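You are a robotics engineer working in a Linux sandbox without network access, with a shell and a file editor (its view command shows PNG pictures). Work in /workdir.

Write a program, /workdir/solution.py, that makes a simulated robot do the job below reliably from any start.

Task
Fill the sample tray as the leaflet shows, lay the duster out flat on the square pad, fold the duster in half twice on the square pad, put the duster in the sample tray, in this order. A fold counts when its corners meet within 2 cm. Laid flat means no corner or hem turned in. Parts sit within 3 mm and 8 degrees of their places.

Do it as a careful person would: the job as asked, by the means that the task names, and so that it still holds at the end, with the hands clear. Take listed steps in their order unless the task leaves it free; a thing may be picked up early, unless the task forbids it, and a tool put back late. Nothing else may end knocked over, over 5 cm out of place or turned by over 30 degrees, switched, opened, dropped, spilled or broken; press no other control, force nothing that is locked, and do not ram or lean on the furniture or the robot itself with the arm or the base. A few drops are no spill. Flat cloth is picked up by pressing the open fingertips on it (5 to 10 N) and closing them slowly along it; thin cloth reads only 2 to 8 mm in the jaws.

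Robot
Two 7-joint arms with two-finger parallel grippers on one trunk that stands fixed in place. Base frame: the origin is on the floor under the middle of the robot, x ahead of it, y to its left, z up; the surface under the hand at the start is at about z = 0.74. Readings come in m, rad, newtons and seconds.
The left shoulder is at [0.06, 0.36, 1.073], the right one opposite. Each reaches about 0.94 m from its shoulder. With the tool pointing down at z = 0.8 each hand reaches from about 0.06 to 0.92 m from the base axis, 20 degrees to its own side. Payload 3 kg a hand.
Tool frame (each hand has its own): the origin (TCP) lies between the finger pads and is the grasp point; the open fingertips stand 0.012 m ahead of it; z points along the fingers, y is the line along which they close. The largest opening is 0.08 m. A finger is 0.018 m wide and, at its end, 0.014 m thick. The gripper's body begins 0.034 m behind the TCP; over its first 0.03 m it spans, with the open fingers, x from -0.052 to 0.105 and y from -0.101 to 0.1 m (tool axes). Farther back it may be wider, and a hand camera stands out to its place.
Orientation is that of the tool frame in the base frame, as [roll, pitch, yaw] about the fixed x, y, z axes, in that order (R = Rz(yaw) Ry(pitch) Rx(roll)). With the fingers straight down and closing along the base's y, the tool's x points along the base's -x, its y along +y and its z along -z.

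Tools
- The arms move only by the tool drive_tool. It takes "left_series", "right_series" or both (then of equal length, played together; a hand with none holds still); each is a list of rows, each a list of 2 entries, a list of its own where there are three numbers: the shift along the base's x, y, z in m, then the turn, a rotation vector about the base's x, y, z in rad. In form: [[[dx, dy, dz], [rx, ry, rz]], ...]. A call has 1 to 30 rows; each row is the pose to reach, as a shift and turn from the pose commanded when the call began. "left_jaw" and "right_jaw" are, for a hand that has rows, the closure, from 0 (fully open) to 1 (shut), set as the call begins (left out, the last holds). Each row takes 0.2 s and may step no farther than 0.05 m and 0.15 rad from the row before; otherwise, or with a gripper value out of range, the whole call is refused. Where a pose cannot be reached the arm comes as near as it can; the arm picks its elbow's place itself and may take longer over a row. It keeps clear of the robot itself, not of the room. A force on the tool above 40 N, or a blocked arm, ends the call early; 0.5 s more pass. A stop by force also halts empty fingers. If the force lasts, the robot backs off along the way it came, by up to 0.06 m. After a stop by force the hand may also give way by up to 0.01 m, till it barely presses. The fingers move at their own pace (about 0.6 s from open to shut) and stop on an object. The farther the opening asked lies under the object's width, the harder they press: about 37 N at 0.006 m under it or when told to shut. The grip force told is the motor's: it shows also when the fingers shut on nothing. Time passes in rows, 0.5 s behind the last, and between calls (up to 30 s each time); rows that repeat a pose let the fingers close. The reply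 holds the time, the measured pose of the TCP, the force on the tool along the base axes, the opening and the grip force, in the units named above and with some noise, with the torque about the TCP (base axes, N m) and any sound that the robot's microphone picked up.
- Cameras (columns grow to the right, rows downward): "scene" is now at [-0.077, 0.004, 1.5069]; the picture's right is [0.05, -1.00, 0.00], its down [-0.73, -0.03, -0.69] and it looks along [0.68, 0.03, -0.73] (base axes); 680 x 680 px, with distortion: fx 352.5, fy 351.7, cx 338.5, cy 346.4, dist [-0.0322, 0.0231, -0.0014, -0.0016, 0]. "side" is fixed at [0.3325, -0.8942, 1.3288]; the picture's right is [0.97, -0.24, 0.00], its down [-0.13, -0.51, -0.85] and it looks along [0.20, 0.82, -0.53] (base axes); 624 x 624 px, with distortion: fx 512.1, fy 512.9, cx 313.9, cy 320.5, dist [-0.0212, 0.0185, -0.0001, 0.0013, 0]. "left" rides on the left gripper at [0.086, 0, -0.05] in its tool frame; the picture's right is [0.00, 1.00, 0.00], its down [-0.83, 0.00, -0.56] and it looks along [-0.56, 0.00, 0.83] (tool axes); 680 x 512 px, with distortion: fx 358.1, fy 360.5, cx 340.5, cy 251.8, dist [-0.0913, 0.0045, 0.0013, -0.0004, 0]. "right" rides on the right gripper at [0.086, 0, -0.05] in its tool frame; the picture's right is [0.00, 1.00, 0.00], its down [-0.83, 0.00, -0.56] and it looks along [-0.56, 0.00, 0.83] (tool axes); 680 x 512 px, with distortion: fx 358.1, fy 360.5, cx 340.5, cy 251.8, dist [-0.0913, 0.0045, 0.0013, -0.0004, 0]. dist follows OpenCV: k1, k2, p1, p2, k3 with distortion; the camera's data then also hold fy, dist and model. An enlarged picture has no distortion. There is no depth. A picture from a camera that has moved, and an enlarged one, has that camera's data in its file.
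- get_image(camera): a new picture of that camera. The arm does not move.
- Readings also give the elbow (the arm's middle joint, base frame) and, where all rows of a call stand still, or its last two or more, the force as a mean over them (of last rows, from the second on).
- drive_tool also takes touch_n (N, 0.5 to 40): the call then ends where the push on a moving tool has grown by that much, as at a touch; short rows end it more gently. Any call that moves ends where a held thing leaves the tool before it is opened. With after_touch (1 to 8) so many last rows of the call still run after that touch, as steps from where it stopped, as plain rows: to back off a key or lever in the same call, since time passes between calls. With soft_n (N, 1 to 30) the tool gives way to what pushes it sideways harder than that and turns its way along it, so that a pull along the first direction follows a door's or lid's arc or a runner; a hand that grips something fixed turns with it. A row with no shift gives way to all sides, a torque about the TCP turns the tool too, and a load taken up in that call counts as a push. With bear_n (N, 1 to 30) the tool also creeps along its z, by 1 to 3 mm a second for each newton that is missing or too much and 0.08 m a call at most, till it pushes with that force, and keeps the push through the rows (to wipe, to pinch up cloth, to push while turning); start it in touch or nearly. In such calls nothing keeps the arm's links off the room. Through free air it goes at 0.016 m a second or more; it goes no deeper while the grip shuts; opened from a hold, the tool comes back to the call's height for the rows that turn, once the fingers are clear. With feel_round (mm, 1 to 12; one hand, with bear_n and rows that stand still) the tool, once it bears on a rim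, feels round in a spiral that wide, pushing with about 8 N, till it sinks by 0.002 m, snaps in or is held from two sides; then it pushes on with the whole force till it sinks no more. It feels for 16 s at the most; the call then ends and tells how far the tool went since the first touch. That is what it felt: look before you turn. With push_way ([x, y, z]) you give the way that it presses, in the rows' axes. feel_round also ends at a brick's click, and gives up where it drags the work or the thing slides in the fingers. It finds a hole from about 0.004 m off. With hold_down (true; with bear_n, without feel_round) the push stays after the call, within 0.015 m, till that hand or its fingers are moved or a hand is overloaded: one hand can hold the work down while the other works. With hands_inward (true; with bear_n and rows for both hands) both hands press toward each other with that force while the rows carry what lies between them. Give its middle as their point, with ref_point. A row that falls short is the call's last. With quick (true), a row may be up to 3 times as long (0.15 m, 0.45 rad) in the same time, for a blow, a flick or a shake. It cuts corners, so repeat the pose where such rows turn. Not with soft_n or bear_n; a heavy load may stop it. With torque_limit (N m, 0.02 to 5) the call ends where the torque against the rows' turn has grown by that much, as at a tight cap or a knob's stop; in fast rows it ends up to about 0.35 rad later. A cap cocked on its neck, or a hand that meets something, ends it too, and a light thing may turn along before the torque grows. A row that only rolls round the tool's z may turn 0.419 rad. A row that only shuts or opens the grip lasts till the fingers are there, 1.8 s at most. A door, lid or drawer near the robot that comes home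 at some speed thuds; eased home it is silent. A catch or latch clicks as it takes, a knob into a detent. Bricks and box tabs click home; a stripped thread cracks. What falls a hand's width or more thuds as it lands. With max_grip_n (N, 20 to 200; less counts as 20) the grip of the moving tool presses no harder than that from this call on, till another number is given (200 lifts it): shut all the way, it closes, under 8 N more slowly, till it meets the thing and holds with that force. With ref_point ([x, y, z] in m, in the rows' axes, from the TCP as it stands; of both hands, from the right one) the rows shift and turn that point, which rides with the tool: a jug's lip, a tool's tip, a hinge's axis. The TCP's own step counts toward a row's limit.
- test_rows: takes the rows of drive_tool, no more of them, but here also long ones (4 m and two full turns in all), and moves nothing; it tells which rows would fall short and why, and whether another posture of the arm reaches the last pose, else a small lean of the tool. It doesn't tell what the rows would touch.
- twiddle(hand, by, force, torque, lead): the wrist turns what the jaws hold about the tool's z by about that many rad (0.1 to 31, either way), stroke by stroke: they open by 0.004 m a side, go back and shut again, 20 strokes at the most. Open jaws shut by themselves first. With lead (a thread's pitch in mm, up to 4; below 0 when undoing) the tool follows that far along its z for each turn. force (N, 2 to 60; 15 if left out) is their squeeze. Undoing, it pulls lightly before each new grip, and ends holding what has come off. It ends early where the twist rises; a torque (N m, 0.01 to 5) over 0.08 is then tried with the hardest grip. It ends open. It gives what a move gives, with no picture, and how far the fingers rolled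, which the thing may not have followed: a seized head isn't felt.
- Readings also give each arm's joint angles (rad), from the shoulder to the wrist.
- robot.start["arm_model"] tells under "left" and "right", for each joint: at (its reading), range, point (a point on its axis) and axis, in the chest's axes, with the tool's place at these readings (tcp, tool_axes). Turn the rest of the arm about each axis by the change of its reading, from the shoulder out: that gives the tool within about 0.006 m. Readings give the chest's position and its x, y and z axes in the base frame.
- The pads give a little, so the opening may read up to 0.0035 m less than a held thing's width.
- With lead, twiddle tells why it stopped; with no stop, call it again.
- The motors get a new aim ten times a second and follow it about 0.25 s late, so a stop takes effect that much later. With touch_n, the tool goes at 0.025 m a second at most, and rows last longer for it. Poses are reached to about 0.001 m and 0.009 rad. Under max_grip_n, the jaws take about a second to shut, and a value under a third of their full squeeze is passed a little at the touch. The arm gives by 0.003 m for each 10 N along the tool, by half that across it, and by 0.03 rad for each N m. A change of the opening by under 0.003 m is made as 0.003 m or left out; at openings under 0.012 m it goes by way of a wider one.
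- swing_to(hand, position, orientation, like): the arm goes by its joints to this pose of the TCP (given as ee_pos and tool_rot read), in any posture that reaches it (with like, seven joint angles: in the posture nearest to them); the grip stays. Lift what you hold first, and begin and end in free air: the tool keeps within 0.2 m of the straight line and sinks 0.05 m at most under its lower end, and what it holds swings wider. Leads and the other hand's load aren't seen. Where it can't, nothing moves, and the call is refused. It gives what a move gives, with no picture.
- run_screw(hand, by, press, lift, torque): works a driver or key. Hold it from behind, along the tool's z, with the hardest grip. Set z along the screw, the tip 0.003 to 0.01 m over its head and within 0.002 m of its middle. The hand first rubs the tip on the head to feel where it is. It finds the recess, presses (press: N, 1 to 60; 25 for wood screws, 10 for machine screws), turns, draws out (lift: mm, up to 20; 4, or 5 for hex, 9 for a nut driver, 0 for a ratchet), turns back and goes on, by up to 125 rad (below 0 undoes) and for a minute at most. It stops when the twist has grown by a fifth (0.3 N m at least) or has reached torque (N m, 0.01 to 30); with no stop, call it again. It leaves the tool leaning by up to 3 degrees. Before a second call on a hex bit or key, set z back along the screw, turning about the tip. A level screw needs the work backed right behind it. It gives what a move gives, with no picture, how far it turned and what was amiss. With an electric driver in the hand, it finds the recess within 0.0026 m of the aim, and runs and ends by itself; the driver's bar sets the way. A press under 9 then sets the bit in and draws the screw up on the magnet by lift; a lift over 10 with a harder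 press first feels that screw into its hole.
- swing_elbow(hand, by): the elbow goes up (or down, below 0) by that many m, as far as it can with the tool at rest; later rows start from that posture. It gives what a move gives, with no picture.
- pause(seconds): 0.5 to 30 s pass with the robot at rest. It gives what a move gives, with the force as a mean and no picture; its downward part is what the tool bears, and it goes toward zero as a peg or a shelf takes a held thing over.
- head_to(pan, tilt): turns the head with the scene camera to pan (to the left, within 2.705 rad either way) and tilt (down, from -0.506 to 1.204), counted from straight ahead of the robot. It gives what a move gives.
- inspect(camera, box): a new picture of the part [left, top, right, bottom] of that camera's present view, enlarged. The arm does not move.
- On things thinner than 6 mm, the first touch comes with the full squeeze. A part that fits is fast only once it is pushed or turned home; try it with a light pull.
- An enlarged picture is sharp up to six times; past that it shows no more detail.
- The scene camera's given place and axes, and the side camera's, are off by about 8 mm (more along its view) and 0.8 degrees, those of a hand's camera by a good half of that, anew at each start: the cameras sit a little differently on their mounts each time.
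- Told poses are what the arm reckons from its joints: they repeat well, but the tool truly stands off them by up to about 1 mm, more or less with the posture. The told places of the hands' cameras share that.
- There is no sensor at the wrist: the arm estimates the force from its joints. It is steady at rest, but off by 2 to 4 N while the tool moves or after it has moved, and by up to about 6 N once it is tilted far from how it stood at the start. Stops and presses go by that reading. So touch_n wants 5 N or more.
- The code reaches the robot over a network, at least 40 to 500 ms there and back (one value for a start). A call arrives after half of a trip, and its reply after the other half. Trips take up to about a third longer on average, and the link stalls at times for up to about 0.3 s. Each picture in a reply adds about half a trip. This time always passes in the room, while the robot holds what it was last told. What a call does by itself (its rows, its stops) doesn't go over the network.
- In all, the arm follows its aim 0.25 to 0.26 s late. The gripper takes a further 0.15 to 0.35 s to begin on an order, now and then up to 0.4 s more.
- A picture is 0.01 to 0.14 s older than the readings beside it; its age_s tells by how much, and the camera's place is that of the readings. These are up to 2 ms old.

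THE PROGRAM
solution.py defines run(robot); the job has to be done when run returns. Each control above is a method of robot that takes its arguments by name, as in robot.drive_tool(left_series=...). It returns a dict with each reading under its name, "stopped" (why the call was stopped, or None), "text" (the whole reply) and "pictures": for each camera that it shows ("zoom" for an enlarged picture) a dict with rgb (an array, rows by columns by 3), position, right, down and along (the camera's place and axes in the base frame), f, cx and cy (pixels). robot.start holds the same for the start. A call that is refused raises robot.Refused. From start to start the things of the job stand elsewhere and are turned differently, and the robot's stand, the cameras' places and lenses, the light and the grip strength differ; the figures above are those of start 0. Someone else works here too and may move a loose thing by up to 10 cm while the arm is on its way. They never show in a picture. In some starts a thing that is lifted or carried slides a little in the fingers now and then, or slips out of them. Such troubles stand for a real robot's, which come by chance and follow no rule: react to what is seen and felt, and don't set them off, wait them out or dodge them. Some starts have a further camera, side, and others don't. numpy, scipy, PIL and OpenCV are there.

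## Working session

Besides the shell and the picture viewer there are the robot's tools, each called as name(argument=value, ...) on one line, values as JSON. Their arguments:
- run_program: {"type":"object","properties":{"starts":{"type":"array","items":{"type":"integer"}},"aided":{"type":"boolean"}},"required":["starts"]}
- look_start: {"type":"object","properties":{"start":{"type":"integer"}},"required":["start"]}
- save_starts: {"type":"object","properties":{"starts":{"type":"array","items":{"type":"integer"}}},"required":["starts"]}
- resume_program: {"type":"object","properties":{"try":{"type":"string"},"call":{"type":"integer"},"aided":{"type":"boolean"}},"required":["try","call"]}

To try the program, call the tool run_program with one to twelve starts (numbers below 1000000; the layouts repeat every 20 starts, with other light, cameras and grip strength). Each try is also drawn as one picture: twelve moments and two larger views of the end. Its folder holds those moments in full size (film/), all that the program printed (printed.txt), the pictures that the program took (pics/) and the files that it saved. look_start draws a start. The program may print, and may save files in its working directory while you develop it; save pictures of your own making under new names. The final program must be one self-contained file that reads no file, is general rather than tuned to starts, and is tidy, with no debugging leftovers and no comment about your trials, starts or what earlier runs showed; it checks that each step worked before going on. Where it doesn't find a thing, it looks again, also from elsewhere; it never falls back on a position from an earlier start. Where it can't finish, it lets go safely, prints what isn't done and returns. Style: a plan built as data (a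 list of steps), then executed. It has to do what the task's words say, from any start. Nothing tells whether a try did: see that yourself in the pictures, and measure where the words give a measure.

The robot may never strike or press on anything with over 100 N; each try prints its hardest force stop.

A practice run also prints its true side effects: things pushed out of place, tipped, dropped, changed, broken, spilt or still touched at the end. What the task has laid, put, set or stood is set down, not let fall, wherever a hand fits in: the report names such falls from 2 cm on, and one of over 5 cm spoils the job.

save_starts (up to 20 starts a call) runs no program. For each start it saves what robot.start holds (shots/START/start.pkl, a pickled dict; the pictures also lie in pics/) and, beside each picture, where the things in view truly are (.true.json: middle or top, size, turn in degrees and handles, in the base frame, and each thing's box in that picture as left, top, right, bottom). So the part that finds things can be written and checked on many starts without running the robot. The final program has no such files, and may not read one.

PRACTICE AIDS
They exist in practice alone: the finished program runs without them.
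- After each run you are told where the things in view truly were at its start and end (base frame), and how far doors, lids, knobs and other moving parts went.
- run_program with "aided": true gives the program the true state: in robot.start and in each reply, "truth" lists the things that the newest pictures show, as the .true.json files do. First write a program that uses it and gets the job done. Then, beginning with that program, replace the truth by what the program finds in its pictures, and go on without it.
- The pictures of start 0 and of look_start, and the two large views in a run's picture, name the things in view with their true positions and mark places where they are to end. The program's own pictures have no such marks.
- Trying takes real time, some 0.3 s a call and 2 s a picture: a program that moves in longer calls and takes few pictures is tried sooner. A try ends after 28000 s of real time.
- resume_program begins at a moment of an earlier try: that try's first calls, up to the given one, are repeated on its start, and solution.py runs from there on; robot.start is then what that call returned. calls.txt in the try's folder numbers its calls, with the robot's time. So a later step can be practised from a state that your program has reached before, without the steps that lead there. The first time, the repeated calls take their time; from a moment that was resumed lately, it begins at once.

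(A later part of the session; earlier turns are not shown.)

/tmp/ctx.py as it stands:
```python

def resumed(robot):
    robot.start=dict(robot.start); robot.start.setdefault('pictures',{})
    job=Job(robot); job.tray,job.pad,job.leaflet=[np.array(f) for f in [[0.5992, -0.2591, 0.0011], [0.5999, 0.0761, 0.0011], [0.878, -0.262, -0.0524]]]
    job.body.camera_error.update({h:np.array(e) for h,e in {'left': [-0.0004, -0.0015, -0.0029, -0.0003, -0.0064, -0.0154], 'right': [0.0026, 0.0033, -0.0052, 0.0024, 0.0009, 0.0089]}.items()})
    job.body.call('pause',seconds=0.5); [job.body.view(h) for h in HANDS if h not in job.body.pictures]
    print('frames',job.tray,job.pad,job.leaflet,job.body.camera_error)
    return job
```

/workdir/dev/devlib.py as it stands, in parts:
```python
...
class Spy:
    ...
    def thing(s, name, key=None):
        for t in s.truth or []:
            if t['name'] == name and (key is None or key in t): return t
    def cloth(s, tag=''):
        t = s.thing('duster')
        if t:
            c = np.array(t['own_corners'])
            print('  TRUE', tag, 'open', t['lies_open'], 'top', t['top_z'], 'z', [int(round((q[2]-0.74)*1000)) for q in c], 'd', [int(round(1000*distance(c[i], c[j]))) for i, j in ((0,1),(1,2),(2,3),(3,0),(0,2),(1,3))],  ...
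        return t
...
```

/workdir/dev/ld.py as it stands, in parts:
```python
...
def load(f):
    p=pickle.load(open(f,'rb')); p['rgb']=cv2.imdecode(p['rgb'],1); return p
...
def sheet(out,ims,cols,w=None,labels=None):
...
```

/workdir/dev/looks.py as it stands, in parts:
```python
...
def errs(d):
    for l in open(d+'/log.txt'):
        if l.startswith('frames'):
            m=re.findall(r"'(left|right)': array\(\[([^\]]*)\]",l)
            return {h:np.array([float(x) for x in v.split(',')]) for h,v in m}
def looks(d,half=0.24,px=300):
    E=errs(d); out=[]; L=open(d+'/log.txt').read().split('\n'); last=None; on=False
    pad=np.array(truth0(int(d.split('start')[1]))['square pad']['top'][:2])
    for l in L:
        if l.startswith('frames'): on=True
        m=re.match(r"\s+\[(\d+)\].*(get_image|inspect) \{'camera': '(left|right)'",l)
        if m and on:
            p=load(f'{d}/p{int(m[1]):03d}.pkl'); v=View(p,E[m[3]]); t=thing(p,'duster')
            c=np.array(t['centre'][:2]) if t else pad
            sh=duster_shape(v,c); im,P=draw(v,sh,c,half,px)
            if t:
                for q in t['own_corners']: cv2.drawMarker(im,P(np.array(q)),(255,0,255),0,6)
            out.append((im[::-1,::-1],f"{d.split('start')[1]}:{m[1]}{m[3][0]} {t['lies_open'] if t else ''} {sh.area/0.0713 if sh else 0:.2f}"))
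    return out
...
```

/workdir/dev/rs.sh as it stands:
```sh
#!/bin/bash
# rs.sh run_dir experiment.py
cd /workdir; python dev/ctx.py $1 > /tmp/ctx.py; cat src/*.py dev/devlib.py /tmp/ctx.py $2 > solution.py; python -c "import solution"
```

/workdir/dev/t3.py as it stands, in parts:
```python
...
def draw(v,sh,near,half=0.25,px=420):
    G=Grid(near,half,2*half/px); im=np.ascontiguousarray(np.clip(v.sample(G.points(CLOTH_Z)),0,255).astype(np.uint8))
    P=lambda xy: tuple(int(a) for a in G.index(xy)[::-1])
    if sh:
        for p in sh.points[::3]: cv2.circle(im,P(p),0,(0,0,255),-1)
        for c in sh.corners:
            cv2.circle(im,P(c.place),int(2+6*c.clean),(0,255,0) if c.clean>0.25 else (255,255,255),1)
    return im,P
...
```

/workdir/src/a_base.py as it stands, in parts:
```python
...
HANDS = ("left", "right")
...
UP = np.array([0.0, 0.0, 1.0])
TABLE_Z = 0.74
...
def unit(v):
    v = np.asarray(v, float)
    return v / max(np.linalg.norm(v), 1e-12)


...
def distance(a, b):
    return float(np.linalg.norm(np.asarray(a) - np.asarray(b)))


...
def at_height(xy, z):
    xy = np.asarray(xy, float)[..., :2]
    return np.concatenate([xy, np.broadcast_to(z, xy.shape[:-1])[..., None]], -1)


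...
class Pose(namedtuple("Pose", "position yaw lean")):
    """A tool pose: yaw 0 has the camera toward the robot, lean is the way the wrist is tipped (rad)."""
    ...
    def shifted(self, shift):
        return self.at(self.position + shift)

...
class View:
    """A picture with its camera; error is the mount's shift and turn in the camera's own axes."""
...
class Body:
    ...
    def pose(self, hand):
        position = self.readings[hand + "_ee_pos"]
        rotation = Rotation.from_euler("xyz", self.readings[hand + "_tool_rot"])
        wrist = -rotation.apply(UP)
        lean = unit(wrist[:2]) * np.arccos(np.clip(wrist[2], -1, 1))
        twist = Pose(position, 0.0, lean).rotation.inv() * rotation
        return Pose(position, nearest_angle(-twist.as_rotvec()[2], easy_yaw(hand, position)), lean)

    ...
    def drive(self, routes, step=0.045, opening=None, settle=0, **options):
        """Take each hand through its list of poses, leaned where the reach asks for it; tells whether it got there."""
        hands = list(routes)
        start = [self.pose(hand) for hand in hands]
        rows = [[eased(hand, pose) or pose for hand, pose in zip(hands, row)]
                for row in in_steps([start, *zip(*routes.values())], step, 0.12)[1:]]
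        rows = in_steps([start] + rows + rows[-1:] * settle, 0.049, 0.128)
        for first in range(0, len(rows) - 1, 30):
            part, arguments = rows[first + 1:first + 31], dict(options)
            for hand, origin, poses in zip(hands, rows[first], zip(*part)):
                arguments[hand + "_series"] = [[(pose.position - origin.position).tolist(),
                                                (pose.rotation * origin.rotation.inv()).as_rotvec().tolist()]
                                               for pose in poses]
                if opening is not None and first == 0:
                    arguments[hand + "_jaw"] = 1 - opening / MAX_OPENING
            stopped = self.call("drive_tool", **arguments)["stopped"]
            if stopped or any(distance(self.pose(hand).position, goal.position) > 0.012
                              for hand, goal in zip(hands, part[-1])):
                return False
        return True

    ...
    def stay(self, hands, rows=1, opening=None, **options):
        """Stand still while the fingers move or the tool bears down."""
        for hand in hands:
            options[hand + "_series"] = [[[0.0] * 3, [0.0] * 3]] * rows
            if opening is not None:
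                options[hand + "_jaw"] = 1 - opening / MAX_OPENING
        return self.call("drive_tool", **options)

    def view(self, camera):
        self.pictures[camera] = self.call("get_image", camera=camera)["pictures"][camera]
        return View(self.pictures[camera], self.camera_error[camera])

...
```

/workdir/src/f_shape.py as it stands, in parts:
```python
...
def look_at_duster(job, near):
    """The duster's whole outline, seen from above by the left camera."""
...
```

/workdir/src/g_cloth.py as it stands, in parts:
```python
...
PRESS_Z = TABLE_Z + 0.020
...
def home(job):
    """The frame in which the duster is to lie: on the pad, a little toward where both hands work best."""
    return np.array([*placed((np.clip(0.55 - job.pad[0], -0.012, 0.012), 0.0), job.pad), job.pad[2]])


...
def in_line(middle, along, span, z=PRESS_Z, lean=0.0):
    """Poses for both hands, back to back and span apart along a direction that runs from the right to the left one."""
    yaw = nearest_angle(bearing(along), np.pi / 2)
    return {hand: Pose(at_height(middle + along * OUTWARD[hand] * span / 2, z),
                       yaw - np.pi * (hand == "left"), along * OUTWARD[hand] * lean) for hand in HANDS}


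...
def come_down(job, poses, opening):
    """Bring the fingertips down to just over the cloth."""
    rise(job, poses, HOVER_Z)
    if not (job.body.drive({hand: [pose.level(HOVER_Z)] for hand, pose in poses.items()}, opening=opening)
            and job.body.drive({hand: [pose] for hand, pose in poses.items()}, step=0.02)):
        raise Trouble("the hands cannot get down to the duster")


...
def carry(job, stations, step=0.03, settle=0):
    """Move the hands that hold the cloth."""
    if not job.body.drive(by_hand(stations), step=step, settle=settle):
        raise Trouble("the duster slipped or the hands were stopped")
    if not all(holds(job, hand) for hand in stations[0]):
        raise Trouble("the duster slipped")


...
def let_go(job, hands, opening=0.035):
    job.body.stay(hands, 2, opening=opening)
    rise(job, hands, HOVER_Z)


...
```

```bash
cd /workdir; for s in 7 10 11; do echo == $s; grep -E "STEP|DO |SHAPE|TRUE|AHEAD|TROUBLE|Laying|Second|Trace" runs/029_start$s/log.txt | sed -E 's/\[\[.*//; s/  SHAPE //; s/size.*sides//' | tr -d '\n' | sed -E 's/(\[[0-9]+\] t=|  DO|STEP|TROUBLE|Second|Laying|  AHEAD)/\n\1/g' | cut -c1-190; done; sed -i 's#sh.area/0.0713#sh.spread#' dev/looks.py; cat dev/t3.py | head -40
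```

```text
== 7

STEP lay_flat 22
[27] t=47 0.452  [195 185 204 111] clean [0.0, 0.7, 0.9, 0.6] [ 0.701  0.413 -0.01 ]  TRUE  open 0.45 top 0.788 z [1, 1, 1, 2] d [77, 183, 175, 161, 215, 200] 
  DO trail
[49] t=92 0.390  [  0 285 153 258] clean [0.0, 0.0, 0.1, 0.9] [0.722 0.174 0.459]  TRUE  open 0.4 top 0.771 z [13, 8, 13, 3] d [257, 31, 213, 190, 231, 219] 
  DO lay
[61] t=118 0.539  [116 243 151 253] clean [0.0, 0.8, 0.0, 0.9] [ 0.599  0.095 -0.075]  TRUE  open 0.55 top 0.76 z [11, 7, 10, 4] d [254, 29, 240, 220, 230, 242] 
  DO lay
[73] t=140 0.430  [105 219 154 232] clean [0.4, 0.0, 0.0, 0.3] [ 0.598  0.119 -0.042]  TRUE  open 0.44 top 0.78 z [13, 3, 4, 3] d [111, 152, 223, 220, 234, 131] 
  DO trail
[95] t=183 0.517  [234 281 140 152] clean [0.8, 0.0, 0.0, 0.0] [0.649 0.154 0.116]  TRUE  open 0.52 top 0.771 z [3, 9, 6, 15] d [255, 222, 176, 92, 135, 194] 
  DO lay
Laying the duster out: the hands cannot get down to the duster
[99] t=191 0.514  [232 284 138 154] clean [0.8, 0.0, 0.0, 0.0] [0.648 0.155 0.113]  TRUE  open 0.52 top 0.771 z [3, 9, 6, 15] d [255, 222, 176, 92, 135, 194] 
  DO lay
Laying the duster out: the hands cannot get down to the duster
[103] t=200 0.514  [232 282 141 152] clean [0.8, 0.0, 0.0, 0.0] [0.648 0.155 0.113]  TRUE  open 0.52 top 0.771 z [3, 9, 6, 15] d [255, 222, 176, 92, 135, 194] 
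  DO lay
Laying the duster out: the hands cannot get down to the duster
[107] t=206 0.516  [233 283 139 154] clean [0.8, 0.0, 0.0, 0.0] [0.648 0.156 0.113]  TRUE  open 0.52 top 0.771 z [3, 9, 6, 15] d [255, 222, 176, 92, 135, 194] 
  DO trail
[129] t=250 0.524  [221 346  45 247] clean [0.0, 0.0, 0.0, 0.0] [0.649 0.165 0.003]  TRUE  open 0.53 top 0.772 z [9, 4, 4, 3] d [261, 176, 248, 252, 377, 73] 
  DO lay
[141] t=274 0.930  [237 263 262 264] clean [0.3, 0.9, 1.0, 0.8] [ 0.626  0.111 -0.113]  TRUE  open 0.93 top 0.758 z [5, 8, 7, 3] d [263, 261, 250, 236, 378, 334] 
  DO comb_lengthwise
[149] t=287 0.949  [245 262 262 262] clean [0.2, 0.9, 0.9, 0.9] [0.581 0.128 0.071]  TRUE  open 0.95 top 0.754 z [5, 8, 1, 1] d [259, 264, 254, 251, 380, 346] 
[157] t=300 0.962  [260 261 263 260] clean [0.5, 0.8, 0.9, 0.9] [0.624 0.124 0.   ]  TRUE  open 0.96 top 0.753 z [4, 8, 3, 3] d [261, 264, 261, 263, 381, 361] 
STEP fold_once 157
  AHEAD right [7. 2.]
  AHEAD left [-10.   2.]  TRUE released open 0.47 top 0.759 z [4, 8, 8, 6] d [264, 33, 252, 50, 262, 259] 
[175] t=327 0.455  [124 258 115 274] clean [0.7, 0.4, 1.0, 0.9] [0.692 0.116 0.131]  TRUE  open 0.46 top 0.756 z [4, 8, 7, 6] d [264, 31, 252, 51, 263, 258] 
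STEP turn_strip 175
[183] t=345 0.459  [264 119 267 123] clean [0.6, 0.9, 0.9, 0.8] [0.64  0.121 0.118]  TRUE  open 0.47 top 0.757 z [4, 8, 8, 6] d [267, 39, 254, 52, 268, 261] 
STEP fold_twice 183
Second fold: the pinch did not take the cloth
[194] t=360 0.444  [242 121 261 118] clean [0.0, 0.9, 0.9, 0.6] [0.625 0.115 0.064]  TRUE  open 0.45 top 0.764 z [3, 8, 8, 7] d [245, 41, 250, 53, 250, 254] 
TROUBLE fold_twice the corners do not meet
STEP turn_packet 194
[202] t=374 0.448  [121 245 120 262] clean [0.6, 0.1, 0.8, 0.8] [ 0.715  0.06  -0.184]  TRUE  open 0.46 top 0.759 z [1, 8, 9, 5] d [254, 42, 250, 47, 258, 253] 
TROUBLE turn_packet the folds came apart
STEP stow 202
TROUBLE stow the duster cannot be pinched where it lies
== 10

STEP lay_flat 22
[27] t=47 0.340  [192 177 153  77] clean [0.0, 0.6, 0.8, 0.0] [ 0.518  0.395 -0.098]  TRUE  open 0.35 top 0.803 z [1, 1, 1, 1] d [100, 159, 161, 135, 216, 171] 
  DO trail
[49] t=94 0.561  [251 268 117 200] clean [1.0, 0.0, 0.0, 0.1] [ 0.595  0.184 -0.551]  TRUE  open 0.57 top 0.768 z [9, 9, 18, 1] d [255, 228, 94, 208, 132, 304] 
  DO lay
[61] t=118 0.837  [231 248 254 242] clean [0.3, 0.5, 0.8, 0.6] [ 0.45   0.116 -0.13 ]  TRUE  open 0.85 top 0.768 z [18, 3, 3, 3] d [239, 209, 242, 259, 323, 346] 
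  DO comb_lengthwise
[69] t=133 0.906  [251 260 258 246] clean [0.4, 0.7, 0.9, 0.9] [ 0.518  0.126 -0.053]  TRUE  open 0.92 top 0.763 z [16, 3, 1, 1] d [243, 238, 262, 261, 362, 347] 
[77] t=146 0.917  [253 260 262 250] clean [0.5, 0.8, 0.8, 1.0] [ 0.471  0.112 -0.109]  TRUE  open 0.93 top 0.762 z [11, 3, 3, 3] d [248, 238, 260, 265, 366, 348] 
  DO comb_sideways
[85] t=159 0.950  [258 258 262 253] clean [0.8, 0.8, 0.9, 0.9] [ 0.459  0.156 -0.105]  TRUE  open 0.97 top 0.755 z [11, 12, 3, 3] d [259, 250, 257, 264, 369, 359] 
  DO brush_lengthwise
[96] t=184 0.957  [260 259 262 255] clean [0.8, 0.8, 0.9, 1.0] [ 0.459  0.156 -0.105]  TRUE  open 0.97 top 0.752 z [11, 12, 3, 3] d [258, 255, 258, 265, 369, 363] 
  DO brush_sideways
[107] t=207 0.962  [259 259 262 259] clean [0.8, 0.8, 0.8, 1.0] [ 0.459  0.156 -0.106]  TRUE  open 0.97 top 0.752 z [11, 12, 3, 3] d [261, 255, 258, 264, 369, 365] 
[115] t=217 0.960  [260 259 261 256] clean [0.9, 0.8, 0.9, 1.0] [ 0.46   0.134 -0.022]  TRUE  open 0.98 top 0.752 z [11, 12, 3, 3] d [262, 254, 259, 263, 369, 366] 
STEP fold_once 115
  AHEAD right [-5. -6.]
  AHEAD left [ 1. -6.]  TRUE released open 0.51 top 0.758 z [8, 12, 3, 3] d [254, 13, 262, 10, 253, 263] 
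[133] t=244 0.495  [132 264 131 268] clean [0.9, 0.8, 0.8, 0.9] [ 0.519  0.129 -0.037]  TRUE  open 0.51 top 0.755 z [5, 5, 3, 3] d [259, 5, 263, 7, 256, 266] 
STEP turn_strip 133
[141] t=261 0.498  [265 131 269 131] clean [0.8, 0.8, 0.9, 0.9] [0.459 0.12  0.01 ]  TRUE  open 0.52 top 0.754 z [5, 6, 3, 3] d [262, 5, 265, 6, 259, 268] 
STEP fold_twice 141
Second fold: the pinch did not take the cloth
[152] t=285 0.490  [265 131 264 127] clean [0.6, 0.9, 0.9, 0.8] [0.447 0.122 0.025]  TRUE  open 0.49 top 0.754 z [5, 5, 3, 3] d [253, 8, 264, 6, 258, 259] 
Second fold: the pinch did not take the cloth
[163] t=306 0.487  [260 132 259 120] clean [0.3, 0.8, 0.9, 0.8] [0.434 0.123 0.034]  TRUE  open 0.49 top 0.758 z [6, 5, 7, 3] d [255, 8, 260, 7, 255, 260] 
Second fold: the hands cannot get down to the duster
[169] t=316 0.485  [260 132 259 120] clean [0.4, 0.7, 0.9, 0.7] [0.434 0.123 0.037]  TRUE  open 0.49 top 0.758 z [6, 5, 7, 3] d [255, 8, 260, 7, 255, 260] 
TROUBLE fold_twice the corners do not meet
STEP turn_packet 169
[177] t=331 0.480  [124 254 131 256] clean [0.7, 0.2, 0.9, 1.0] [ 0.492  0.057 -0.402]  TRUE  open 0.49 top 0.765 z [6, 17, 18, 3] d [249, 3, 253, 6, 249, 254] 
TROUBLE turn_packet the folds came apart
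STEP stow 177
TROUBLE stow the duster cannot be pinched where it lies
== 11

STEP lay_flat 22
[27] t=55 0.389  [168 167 182 118] clean [0.0, 0.6, 0.9, 0.2] [ 0.584  0.24  -0.156]  TRUE  open 0.39 top 0.783 z [1, 1, 1, 1] d [82, 162, 138, 159, 196, 189] 
  DO trail
[49] t=107 0.463  [199 248 177 117] clean [0.5, 0.1, 0.1, 0.9] [0.619 0.026 0.012]  TRUE  open 0.47 top 0.771 z [8, 5, 15, 3] d [246, 174, 208, 128, 118, 247] 
  DO trail
[71] t=157 0.335  [202 290 142  84] clean [1.0, 0.0, 0.0, 0.1] [ 0.617  0.003 -0.076]  TRUE  open 0.34 top 0.775 z [20, 3, 16, 11] d [124, 198, 249, 71, 234, 78] 
  DO trail
[93] t=208 0.287  [  0 263  98 258] clean [0.0, 0.0, 0.0, 0.6] [0.67  0.018 0.205]  TRUE  open 0.27 top 0.781 z [27, 13, 5, 3] d [253, 125, 113, 241, 139, 17] 
  DO lay
[105] t=232 0.438  [109 332 238 157] clean [0.0, 0.0, 0.0, 0.2] [ 0.517  0.009 -0.686]  TRUE  open 0.44 top 0.772 z [16, 13, 14, 3] d [264, 244, 246, 238, 337, 29] 
  DO trail
[127] t=279 0.402  [  0 362   0 362] clean [0.0, 0.0, 0.0, 0.0] [0.618 0.021 0.028]  TRUE  open 0.41 top 0.766 z [5, 15, 4, 3] d [224, 232, 248, 204, 363, 25] 
  DO trail
[149] t=332 0.433  [ 33 348  37 330] clean [0.0, 0.0, 0.0, 0.0] [0.621 0.023 0.04 ]  TRUE  open 0.44 top 0.765 z [24, 3, 14, 9] d [240, 216, 250, 202, 348, 47] 
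  DO trail
[171] t=382 0.352  [ 15 365   0 360] clean [0.0, 0.0, 0.0, 0.0] [ 0.617 -0.004  0.044]  TRUE  open 0.36 top 0.768 z [15, 4, 20, 4] d [153, 208, 225, 228, 359, 145] 
  DO lay
[183] t=412 0.681  [252 260 183 242] clean [0.9, 0.4, 0.9, 0.0] [ 0.577 -0.031 -0.059]  TRUE  open 0.68 top 0.767 z [11, 3, 9, 4] d [258, 185, 240, 241, 365, 283] 
  DO lay
[195] t=442 0.914  [252 252 246 267] clean [0.6, 0.7, 0.8, 0.8] [ 0.601 -0.01  -0.069]  TRUE  open 0.92 top 0.757 z [9, 3, 7, 3] d [257, 250, 264, 246, 370, 350] 
  DO comb_lengthwise
[203] t=456 0.930  [259 257 254 263] clean [0.6, 0.7, 0.9, 0.9] [ 0.533 -0.011  0.086]  TRUE  open 0.95 top 0.752 z [8, 3, 3, 1] d [263, 257, 264, 255, 373, 361] 
[211] t=472 0.954  [261 262 258 268] clean [0.6, 0.7, 0.9, 0.7] [ 0.587 -0.027  0.003]  TRUE  open 0.96 top 0.753 z [9, 3, 5, 3] d [265, 260, 265, 256, 375, 365] 
  DO comb_sideways
[219] t=485 0.953  [261 259 256 266] clean [0.8, 0.8, 0.8, 0.8] [0.589 0.043 0.021]  TRUE  open 0.97 top 0.753 z [9, 1, 2, 3] d [263, 261, 265, 255, 373, 366] 
[227] t=498 0.960  [263 262 257 268] clean [0.6, 0.8, 0.8, 0.8] [ 0.588 -0.02   0.017]  TRUE  open 0.98 top 0.752 z [8, 3, 5, 3] d [265, 258, 265, 258, 373, 366] 
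STEP fold_once 227
TROUBLE fold_once the pinch did not take the cloth
from ld import *
g=source(); globals().update(g)
def draw(v,sh,near,half=0.25,px=420):
    G=Grid(near,half,2*half/px); im=np.ascontiguousarray(np.clip(v.sample(G.points(CLOTH_Z)),0,255).astype(np.uint8))
    P=lambda xy: tuple(int(a) for a in G.index(xy)[::-1])
    if sh:
        for p in sh.points[::3]: cv2.circle(im,P(p),0,(0,0,255),-1)
        for c in sh.corners:
            cv2.circle(im,P(c.place),int(2+6*c.clean),(0,255,0) if c.clean>0.25 else (255,255,255),1)
    return im,P
if __name__=='__main__':
    ims=[]
    for s in range(20):
        st=pickle.load(open(f'/workdir/shots/{s}/start.pkl','rb')); d=truth0(s)['duster']
        v=View(st['pictures']['left']); sh=duster_shape(v,np.array(d['centre'][:2]))
        im,P=draw(v,sh,d['centre'],0.17,300)
        for c in d['own_corners']: cv2.drawMarker(im,P(np.array(c)),(255,0,255),0,6)
        ims.append(im[::-1,::-1])
    sheet('a.png',ims,5,None,list(range(20)))
```

```bash
cd /workdir/dev; python looks.py 029 5 330 0 3 5 10 2>&1 | tail -3
```

```text
(no output)
```

View /workdir/view/a.png

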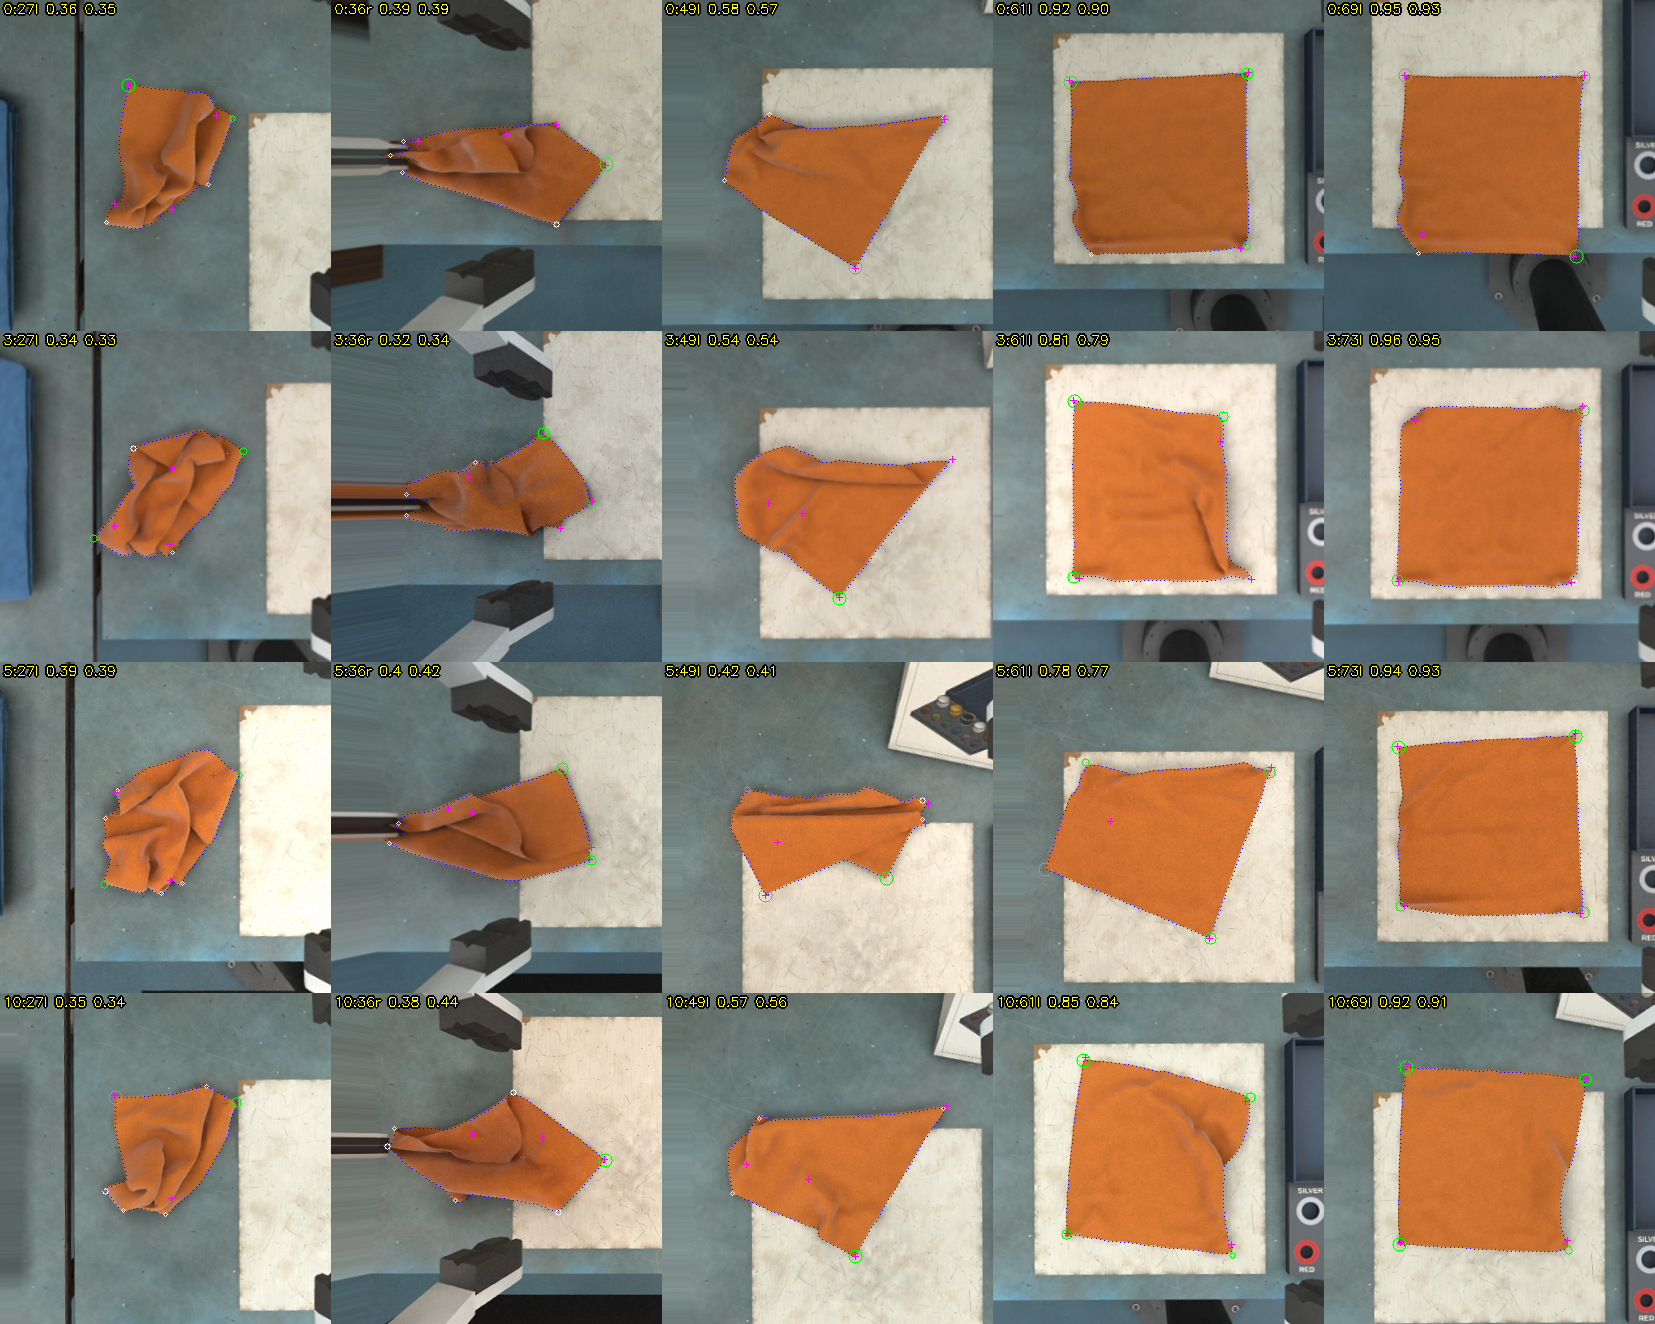

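```bash
cd /workdir; show(){ awk -v a=$2 -v b=$3 '{ if (match($0,/^   \[[0-9]+\]/)) { n=substr($0,5,RLENGTH-5)+0; if (n>=a && n<=b) print } }' runs/$1/log.txt | sed -E "s/'(left|right)_jaw'/j/g; s/drive_tool //; s/^ +//" | cut -c1-${4:-260}; }; declare -f show > dev/show.sh; echo 0; show 029_start0 176 182; show 029_start0 202 209; echo 5; show 029_start5 90 97; echo 11;  show 029_start11 228 234; echo 10; show 029_start10 142 149
```

```text
0
[176] t=311.9 {j: 0.65, j: 0.65} Lx9 [0.4668, 0.3415, 0.8] F[-0.6, 0.1, 1.6] o=0.0283/0.0 Rx9 [0.4654, 0.1075, 0.801] F[-0.2, 2.4, -0.4] o=0.0278/0.1
[177] t=313.1 {} Lx3 [0.4658, 0.3429, 0.7597] F[-0.8, -0.1, 1.0] o=0.0283/0.0 Rx3 [0.465, 0.1082, 0.7599] F[0.5, 0.9, 0.2] o=0.0278/0.0
[178] t=314.5 {'bear_n': 7} Lx4 [0.4668, 0.343, 0.7557] F[-1.3, 0.5, 7.0] o=0.0282/0.0 Rx4 [0.4654, 0.1093, 0.7555] F[-0.5, -2.0, 5.4] o=0.0278/0.0
[179] t=316.0 {'bear_n': 7, j: 1.0, j: 1.0} Lx2 [0.4677, 0.3427, 0.7557] F[1.4, -0.4, 7.3] o=0.0023/37.2 Rx2 [0.4661, 0.1092, 0.7558] F[-0.1, 0.4, 6.0] o=0.0022/37.1
[180] t=317.2 {j: 1.0, j: 1.0} Lx3 [0.4659, 0.3429, 0.7663] F[-0.3, -0.4, 0.3] o=0.0023/36.9 Rx3 [0.4648, 0.1086, 0.7646] F[0.7, 0.3, -0.8] o=0.0022/36.7
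[181] t=320.1 {} Lx8 [0.6335, 0.3436, 0.8221] F[-1.3, 1.9, 0.6] o=0.0023/37.1 Rx8 [0.6334, 0.1108, 0.8214] F[-0.3, 0.8, 0.2] o=0.0023/36.7
[182] t=320.1 get_image {'camera': 'right'}
[202] t=352.2 {j: 0.575, j: 0.575} Lx9 [0.4634, 0.2692, 0.7998] F[1.5, 0.8, 0.4] o=0.034/0.0 Rx9 [0.4699, 0.1563, 0.7999] F[-0.2, 0.7, -0.2] o=0.0341/0.0
[203] t=353.9 {} Lx2 [0.4638, 0.2675, 0.7607] F[-1.2, 2.2, -1.2] o=0.034/0.1 Rx2 [0.4703, 0.1564, 0.7607] F[0.4, 0.9, 0.3] o=0.0341/0.1
[204] t=355.3 {'bear_n': 20} Lx4 [0.4643, 0.2667, 0.7569] F[-3.2, 2.9, 17.0] o=0.0341/0.1 Rx4 [0.471, 0.1584, 0.757] F[-2.4, -6.2, 18.3] o=0.0342/0.0
[205] t=356.4 {'bear_n': 20, j: 1.0, j: 1.0} Lx2 [0.4648, 0.2673, 0.7579] F[-0.7, -0.3, -0.4] o=0.0233/4.2 Rx2 [0.4736, 0.1605, 0.758] F[0.6, 2.1, 0.4] o=0.0037/36.6 stopped in row 1 (left hand): the force on the tool passed its limit at 40 N (the readings are
[206] t=357.5 {j: 1.0, j: 1.0} Lx3 [0.4655, 0.2669, 0.7689] F[-0.9, 1.5, -0.6] o=0.0021/37.1 Rx3 [0.4737, 0.1599, 0.7692] F[0.8, 0.5, -1.0] o=0.0037/37.0
[207] t=358.5 {} Lx2 [0.4656, 0.2668, 0.7689] F[-1.0, 1.5, -0.6] o=0.0021/37.4 Rx2 [0.4737, 0.16, 0.7694] F[0.0, 0.9, -1.4] o=0.0037/37.8
[208] t=359.9 {j: 0.562, j: 0.562} Lx2 [0.4656, 0.2668, 0.7689] F[-1.0, 1.5, -0.5] o=0.0351/0.0 Rx2 [0.4736, 0.16, 0.7694] F[-0.1, 0.9, -1.5] o=0.0347/0.1
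[209] t=360.6 {} Lx1 [0.4648, 0.2672, 0.7995] F[1.2, -0.9, -1.1] o=0.0351/0.0 Rx1 [0.4738, 0.1598, 0.7992] F[0.6, 2.5, -0.8] o=0.0347/0.0
5
[90] t=171.9 {j: 0.65, j: 0.65} Lx9 [0.348, 0.2894, 0.7993] F[-2.1, 0.4, 1.1] o=0.0277/0.1 Rx9 [0.3375, 0.0526, 0.7994] F[-1.1, 0.0, 0.4] o=0.0281/0.0
[91] t=172.9 {} Lx2 [0.3468, 0.2898, 0.7601] F[-0.5, 1.7, 2.5] o=0.0277/0.1 Rx2 [0.3389, 0.0521, 0.7606] F[-1.2, 0.5, -0.5] o=0.0281/0.1
[92] t=174.3 {'bear_n': 7} Lx4 [0.3463, 0.2895, 0.7572] F[-1.0, 0.7, 2.9] o=0.0277/0.1 Rx4 [0.3389, 0.0524, 0.7554] F[-0.6, -1.5, 8.1] o=0.0281/0.4
[93] t=176.7 {'bear_n': 7, j: 1.0, j: 1.0} Lx2 [0.3465, 0.2896, 0.756] F[-1.1, 2.4, 3.6] o=0.0/31.2 Rx2 [0.3396, 0.053, 0.7556] F[0.4, -1.0, 10.0] o=0.0023/40.0
[94] t=177.9 {j: 1.0, j: 1.0} Lx3 [0.3461, 0.29, 0.7667] F[-0.8, 0.8, 0.5] o=0.0/31.2 Rx3 [0.3382, 0.0516, 0.7638] F[0.0, -0.4, -1.8] o=0.0023/40.6
[95] t=178.9 {} Rx2 [0.3382, 0.0518, 0.7638] F[-0.1, -0.4, -1.6] o=0.0023/40.4
[96] t=180.2 {j: 0.562} Rx2 [0.3382, 0.0518, 0.7638] F[-0.1, -0.4, -1.6] o=0.0353/0.1
[97] t=181.0 {} Rx1 [0.3386, 0.052, 0.7996] F[0.6, 0.9, -1.2] o=0.0353/0.0
11
[228] t=502.0 {j: 0.65, j: 0.65} Lx9 [0.462, 0.0999, 0.8008] F[0.9, -0.9, -0.9] o=0.0277/0.0 Rx9 [0.4651, -0.1432, 0.7997] F[1.3, -0.3, -0.5] o=0.0274/0.1
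[229] t=504.2 {} Lx3 [0.4628, 0.1011, 0.7591] F[0.0, -0.1, -1.0] o=0.0277/0.0 Rx3 [0.464, -0.1417, 0.7602] F[-0.8, -2.6, 1.8] o=0.0274/0.1
[230] t=505.9 {'bear_n': 7} Lx4 [0.4633, 0.1008, 0.7555] F[-1.6, 0.9, 8.8] o=0.0274/0.1 Rx4 [0.4643, -0.1415, 0.7568] F[0.4, -2.6, 1.5] o=0.0274/0.2
[231] t=508.1 {'bear_n': 7, j: 1.0, j: 1.0} Lx2 [0.4654, 0.1005, 0.7557] F[1.1, 1.4, 7.7] o=0.0023/29.0 Rx2 [0.4643, -0.1417, 0.7552] F[-1.5, -1.6, 7.6] o=0.0/22.8
[232] t=509.6 {j: 1.0, j: 1.0} Lx3 [0.4627, 0.1016, 0.7636] F[0.5, -0.3, -2.4] o=0.0023/29.3 Rx3 [0.4642, -0.1418, 0.7662] F[0.2, -0.8, -2.3] o=0.0/22.5
[233] t=510.8 {} Lx2 [0.4627, 0.1013, 0.7637] F[0.6, -0.1, -2.3] o=0.0023/29.1
[234] t=512.5 {j: 0.562} Lx2 [0.4627, 0.1013, 0.7637] F[0.3, -0.2, -2.3] o=0.0353/0.0
10
[142] t=266.2 {j: 0.575, j: 0.575} Lx9 [0.3362, 0.1763, 0.7997] F[-0.3, -1.6, 1.4] o=0.0341/0.1 Rx9 [0.3364, 0.0635, 0.7994] F[-0.2, -0.5, 0.3] o=0.0342/0.1
[143] t=270.5 {} Lx2 [0.3337, 0.1759, 0.7599] F[-0.6, -1.3, 1.6] o=0.0341/0.0 Rx2 [0.3365, 0.0631, 0.7608] F[-0.3, 0.2, 0.8] o=0.0342/0.0
[144] t=271.9 {'bear_n': 20} Lx4 [0.3342, 0.1745, 0.7568] F[-1.8, 3.9, 18.9] o=0.0339/0.0 Rx4 [0.3374, 0.0654, 0.7572] F[-3.2, -5.2, 17.3] o=0.0339/0.2
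[145] t=273.7 {'bear_n': 20, j: 1.0, j: 1.0} Lx2 [0.3342, 0.174, 0.7578] F[-0.1, -1.2, 1.5] o=0.0025/43.3 Rx2 [0.3376, 0.0665, 0.7587] F[0.6, -0.1, 1.5] o=0.002/43.3 stopped in row 2 (right hand): the force on the tool passed its limit at 40 N (the readings ar
[146] t=274.9 {j: 1.0, j: 1.0} Lx3 [0.3341, 0.1734, 0.769] F[-0.6, -0.4, 0.2] o=0.0025/43.0 Rx3 [0.3384, 0.0669, 0.7692] F[-2.1, -0.7, -1.1] o=0.002/43.1
[147] t=276.0 {} Lx2 [0.3341, 0.1734, 0.7689] F[-0.5, -0.4, 0.2] o=0.0025/42.9 Rx2 [0.3385, 0.067, 0.7693] F[-2.0, -0.6, -1.0] o=0.002/42.5
[148] t=277.6 {j: 0.562, j: 0.562} Lx2 [0.3341, 0.1734, 0.7689] F[-0.6, -0.3, 0.3] o=0.0355/0.0 Rx2 [0.3385, 0.067, 0.7693] F[-1.9, -1.0, -1.2] o=0.0348/0.1
[149] t=278.5 {} Lx1 [0.3346, 0.1746, 0.7994] F[-0.6, -0.8, -0.1] o=0.0355/0.0 Rx1 [0.338, 0.0672, 0.7993] F[-0.7, -0.4, 0.1] o=0.0348/0.1
```

```bash
cd /workdir/dev; cat > zoomc.py <<'EOF'
import sys
from looks import *
# zoomc.py RUN_start corner half px cols n1 n2 ...
d='/workdir/runs/'+sys.argv[1]; E=errs(d); k=int(sys.argv[2]); half=float(sys.argv[3]); px=int(sys.argv[4]); cols=int(sys.argv[5])
ims=[];lb=[]
for n in sys.argv[6:]:
    p=load(f'{d}/p{int(n):03d}.pkl'); v=View(p,E[p['cam']]); t=thing(p,'duster'); c=np.array(t['own_corners'][k] if k>=0 else t['centre'])
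    im,P=draw(v,None,c[:2],half,px)
    for q in t['own_corners']: cv2.drawMarker(im,P(np.array(q)),(255,0,255),0,6)
    ims.append(im[::-1,::-1]); lb.append(f"{n} z{(c[2]-0.74)*1000:.0f}")
sheet(os.environ.get('OUT','a.png'),ims,cols,None,lb)
EOF
sed -i '1a import os' zoomc.py; OUT=a1.png python zoomc.py 029_start3 2 0.05 260 6 73 89 116 143 155 225; OUT=a2.png python zoomc.py 029_start0 3 0.05 260 6 61 77 115 143 151 159;  OUT=a3.png python zoomc.py 029_start0 0 0.05 260 6 49 61 77 115 143 159; python - <<'EOF'
from PIL import Image
ims=[Image.open(f'/workdir/view/a{i}.png') for i in (1,2,3)]
o=Image.new('RGB',(ims[0].width,sum(i.height for i in ims))); y=0
for i in ims: o.paste(i,(0,y)); y+=i.height
o.save('/workdir/view/a.png')
EOF
```

```text
(no output)
```

View /workdir/view/a.png

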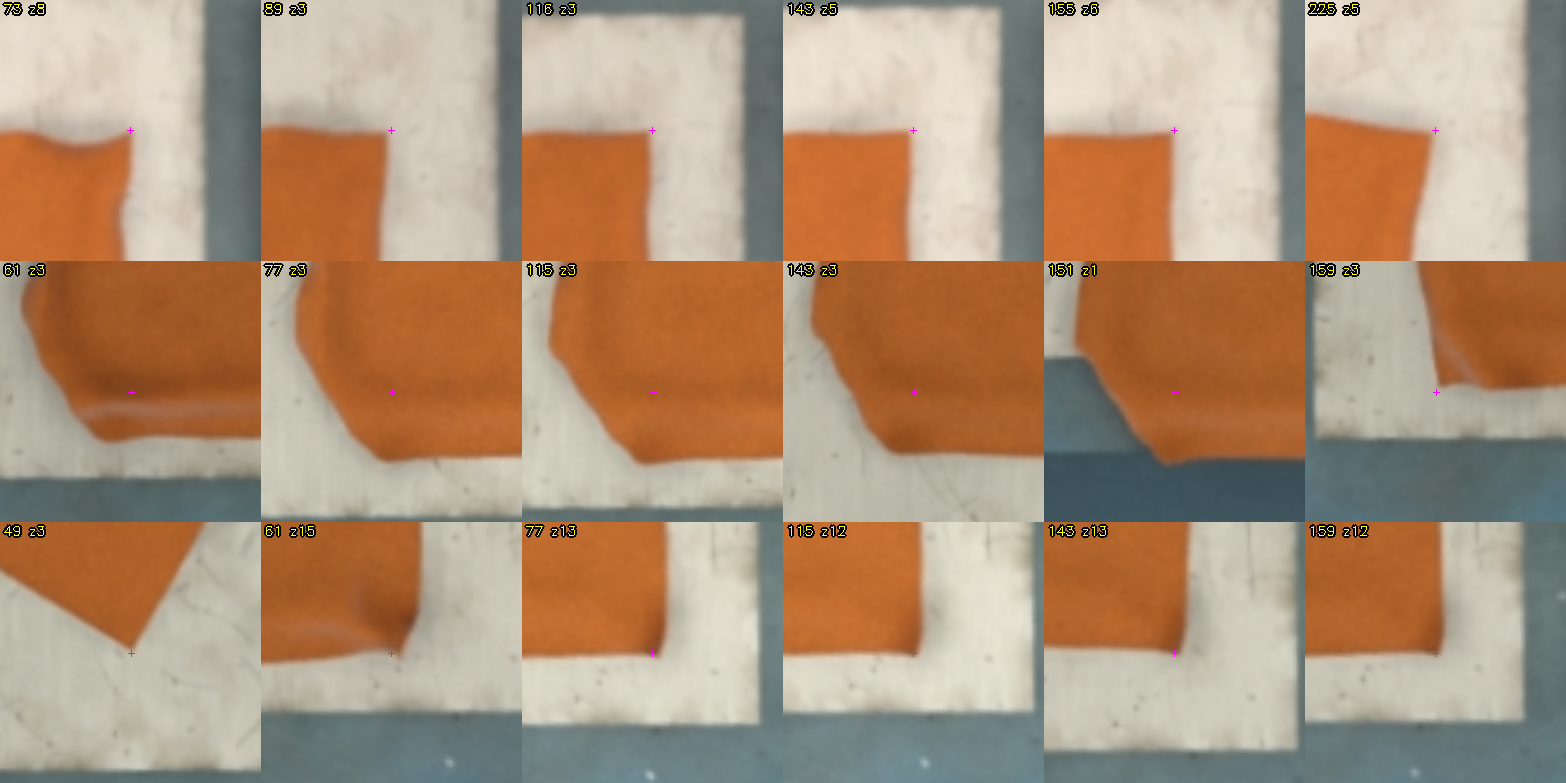

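```bash
cd /workdir/dev; python zoomc.py 029_start3 3 0.05 260 6 49 61 73 81 89 116 124 132 143 155 198 225
```

```text
(no output)
```

View /workdir/view/a.png

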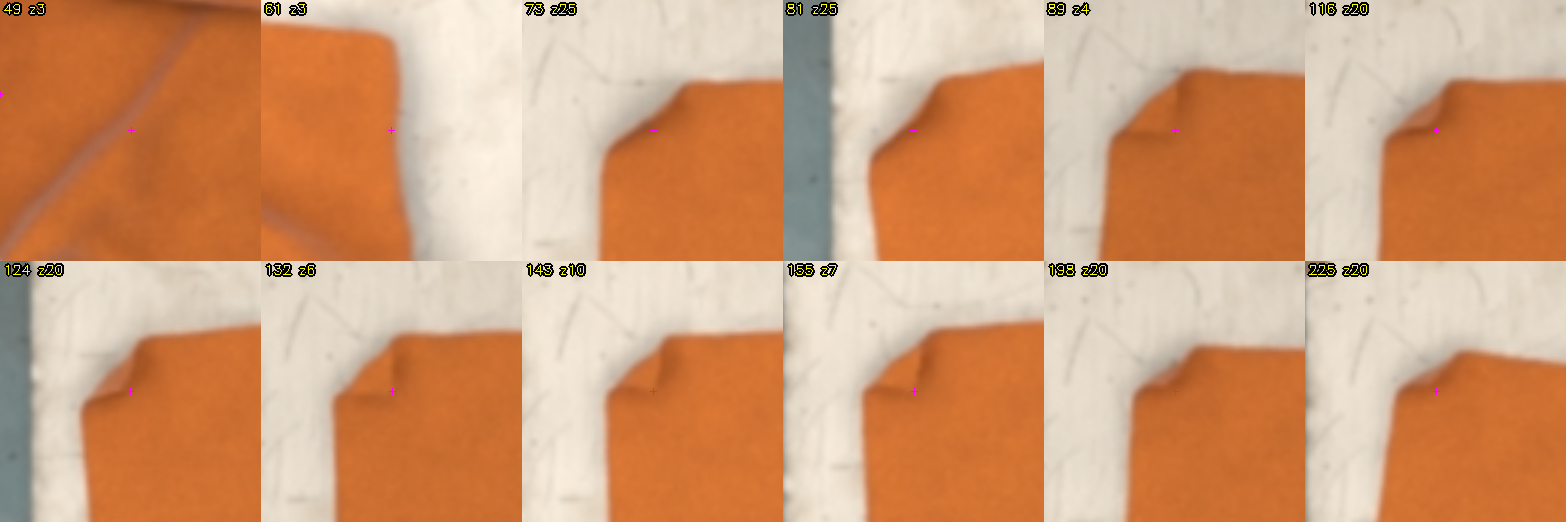

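```bash
cd /workdir; cat dev/ctx.py; cat > dev/x.py <<'EOF'
def ridge(job, poses, opening, force, **kw):
    b=job.body
    come_down(job, poses, opening)
    b.stay(poses, 7, bear_n=force)
    b.stay(poses, 3, opening=0.0, bear_n=force, **kw)
    b.drive({hand: [b.pose(hand).shifted(UP * 0.012)] for hand in poses}, step=0.006, opening=0.0)
@dev
def run(robot):
    job=resumed(robot); b=job.body
    sh=look_at_duster(job, job.pad[:2])
    t=[c.place for c in sh.tips]; right,left=(t[0]+t[1])/2,(t[2]+t[3])/2
    along=unit(left-right); span=distance(left,right)-0.05; mid=(left+right)/2
    ridge(job,in_line(mid,along,span),0.05,8,max_grip_n=40)
    b.view('scene'); robot.cloth('pinched')
    h=home(job)[:2]
    carry(job,[in_line(mid,along,span,TABLE_Z+0.165),in_line(h-X*0.07,Y,span,TABLE_Z+0.165)],step=0.02,settle=2)
    b.view('scene'); robot.cloth('hang')
    carry(job,[in_line(h+X*dx,Y,span,TABLE_Z+dz) for dx,dz in ((-0.06,0.14),(0.04,0.045),(0.075,0.024))],step=0.02)
    b.view('scene'); robot.cloth('down')
    let_go(job,HANDS,0.03)
    sh=look_at_duster(job, job.pad[:2])
    ridge(job,{'left':Pose(at_height(sh.frame,PRESS_Z+0.002),sh.frame[2])},0.05,8,max_grip_n=40)
    b.view('scene'); robot.cloth('pinched')
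    carry(job,[{'left':Pose(at_height(p,TABLE_Z+0.165),sh.frame[2])} for p in (sh.frame[:2],h+Y*0.05)],step=0.02,settle=2)
    b.view('scene'); robot.cloth('hang')
    carry(job,[{'left':Pose(at_height(h-Y*dy,TABLE_Z+dz),0)} for dy,dz in ((-0.04,0.14),(0.06,0.045),(0.095,0.026))],step=0.02)
    b.view('scene'); robot.cloth('down')
    let_go(job,['left'],0.03)
    sh=look_at_duster(job, job.pad[:2])
EOF
dev/rs.sh 029_start10 dev/x.py
```

```text
import sys,re
for l in open(f'/workdir/runs/{sys.argv[1]}/log.txt'):
    if l.startswith('frames'):
        fr=[[float(x) for x in v.split()] for v in re.findall(r"\[([^\]]*)\]",l)[:3]]
        E={h:[float(x) for x in v.split(',')] for h,v in re.findall(r"'(left|right)': array\(\[([^\]]*)\]",l)}
        print(f'''
def resumed(robot):
    robot.start=dict(robot.start); robot.start.setdefault('pictures',{{}})
    job=Job(robot); job.tray,job.pad,job.leaflet=[np.array(f) for f in {fr}]
    job.body.camera_error.update({{h:np.array(e) for h,e in {E}.items()}})
    job.body.call('pause',seconds=0.5); [job.body.view(h) for h in HANDS if h not in job.body.pictures]
    print('frames',job.tray,job.pad,job.leaflet,job.body.camera_error)
    return job
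''')
        break
```

resume_program(try="029_start10", call=115, aided=true)

```text
start 10: the program ran to its end; ended at 274 s after 34 calls; force stops 0; side effects: none; picture: runs/030_start10/film.png
truly, at the start (base frame, m): gold sample reflector middle [0.471, -0.571, 0.754], turned 68.0 degrees; white sample reflector middle [0.452, -0.386, 0.754], turned -6.0 degrees; silver sample reflector middle [0.486, -0.483, 0.754], turned -15.0 degrees; brown sample reflector middle [0.573, -0.569, 0.754], turned -80.0 degrees; black sample reflector middle [0.526, -0.41, 0.754], turned 75.0 degrees; blue sample lens middle [0.393, -0.5, 0.751], turned -168.0 degrees; pink sample lens middle [0.712, -0.486, 0.751], turned -154.0 degrees; red sample lens middle [0.284, -0.575, 0.751], turned 152.0 degrees; purple sample lens middle [0.621, -0.484, 0.751], turned -177.0 degrees; yellow sample lens middle [0.309, -0.458, 0.751], turned -21.0 degrees; green sample lens middle [0.378, -0.438, 0.751], turned 17.0 degrees; duster middle [0.503, 0.403, 0.757], its own corners [[0.461, 0.494, 0.741], [0.445, 0.395, 0.741], [0.584, 0.317, 0.741], [0.595, 0.478, 0.741]], 35% lying open; square pad top [0.45, 0.125, 0.742], turned -90.0 degrees; sample tray top [0.517, -0.21, 0.745], turned -90.0 degrees; sample tray middle [0.45, -0.21, 0.754], turned -90.0 degrees; sample tray leaflet middle [0.782, -0.198, 0.873], turned -101.0 degrees
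truly, at the end (base frame, m): gold sample reflector middle [0.471, -0.571, 0.754], turned 68.0 degrees; white sample reflector middle [0.452, -0.386, 0.754], turned -6.0 degrees; silver sample reflector middle [0.486, -0.483, 0.754], turned -15.0 degrees; brown sample reflector middle [0.573, -0.569, 0.754], turned -80.0 degrees; black sample reflector middle [0.526, -0.41, 0.754], turned 75.0 degrees; blue sample lens middle [0.393, -0.5, 0.751], turned -168.0 degrees; red sample lens middle [0.284, -0.575, 0.751], turned 152.0 degrees; purple sample lens middle [0.621, -0.484, 0.751], turned -177.0 degrees; yellow sample lens middle [0.309, -0.458, 0.751], turned -21.0 degrees; green sample lens middle [0.378, -0.438, 0.751], turned 17.0 degrees; duster middle [0.462, 0.072, 0.749], its own corners [[0.407, 0.141, 0.758], [0.404, 0.086, 0.743], [0.402, 0.138, 0.743], [0.401, 0.137, 0.755]], 25% lying open; square pad top [0.45, 0.125, 0.742], turned -90.0 degrees; sample tray top [0.517, -0.21, 0.745], turned -90.0 degrees; sample tray middle [0.45, -0.21, 0.754], turned -90.0 degrees; sample tray leaflet middle [0.782, -0.198, 0.873], turned -101.0 degrees
```

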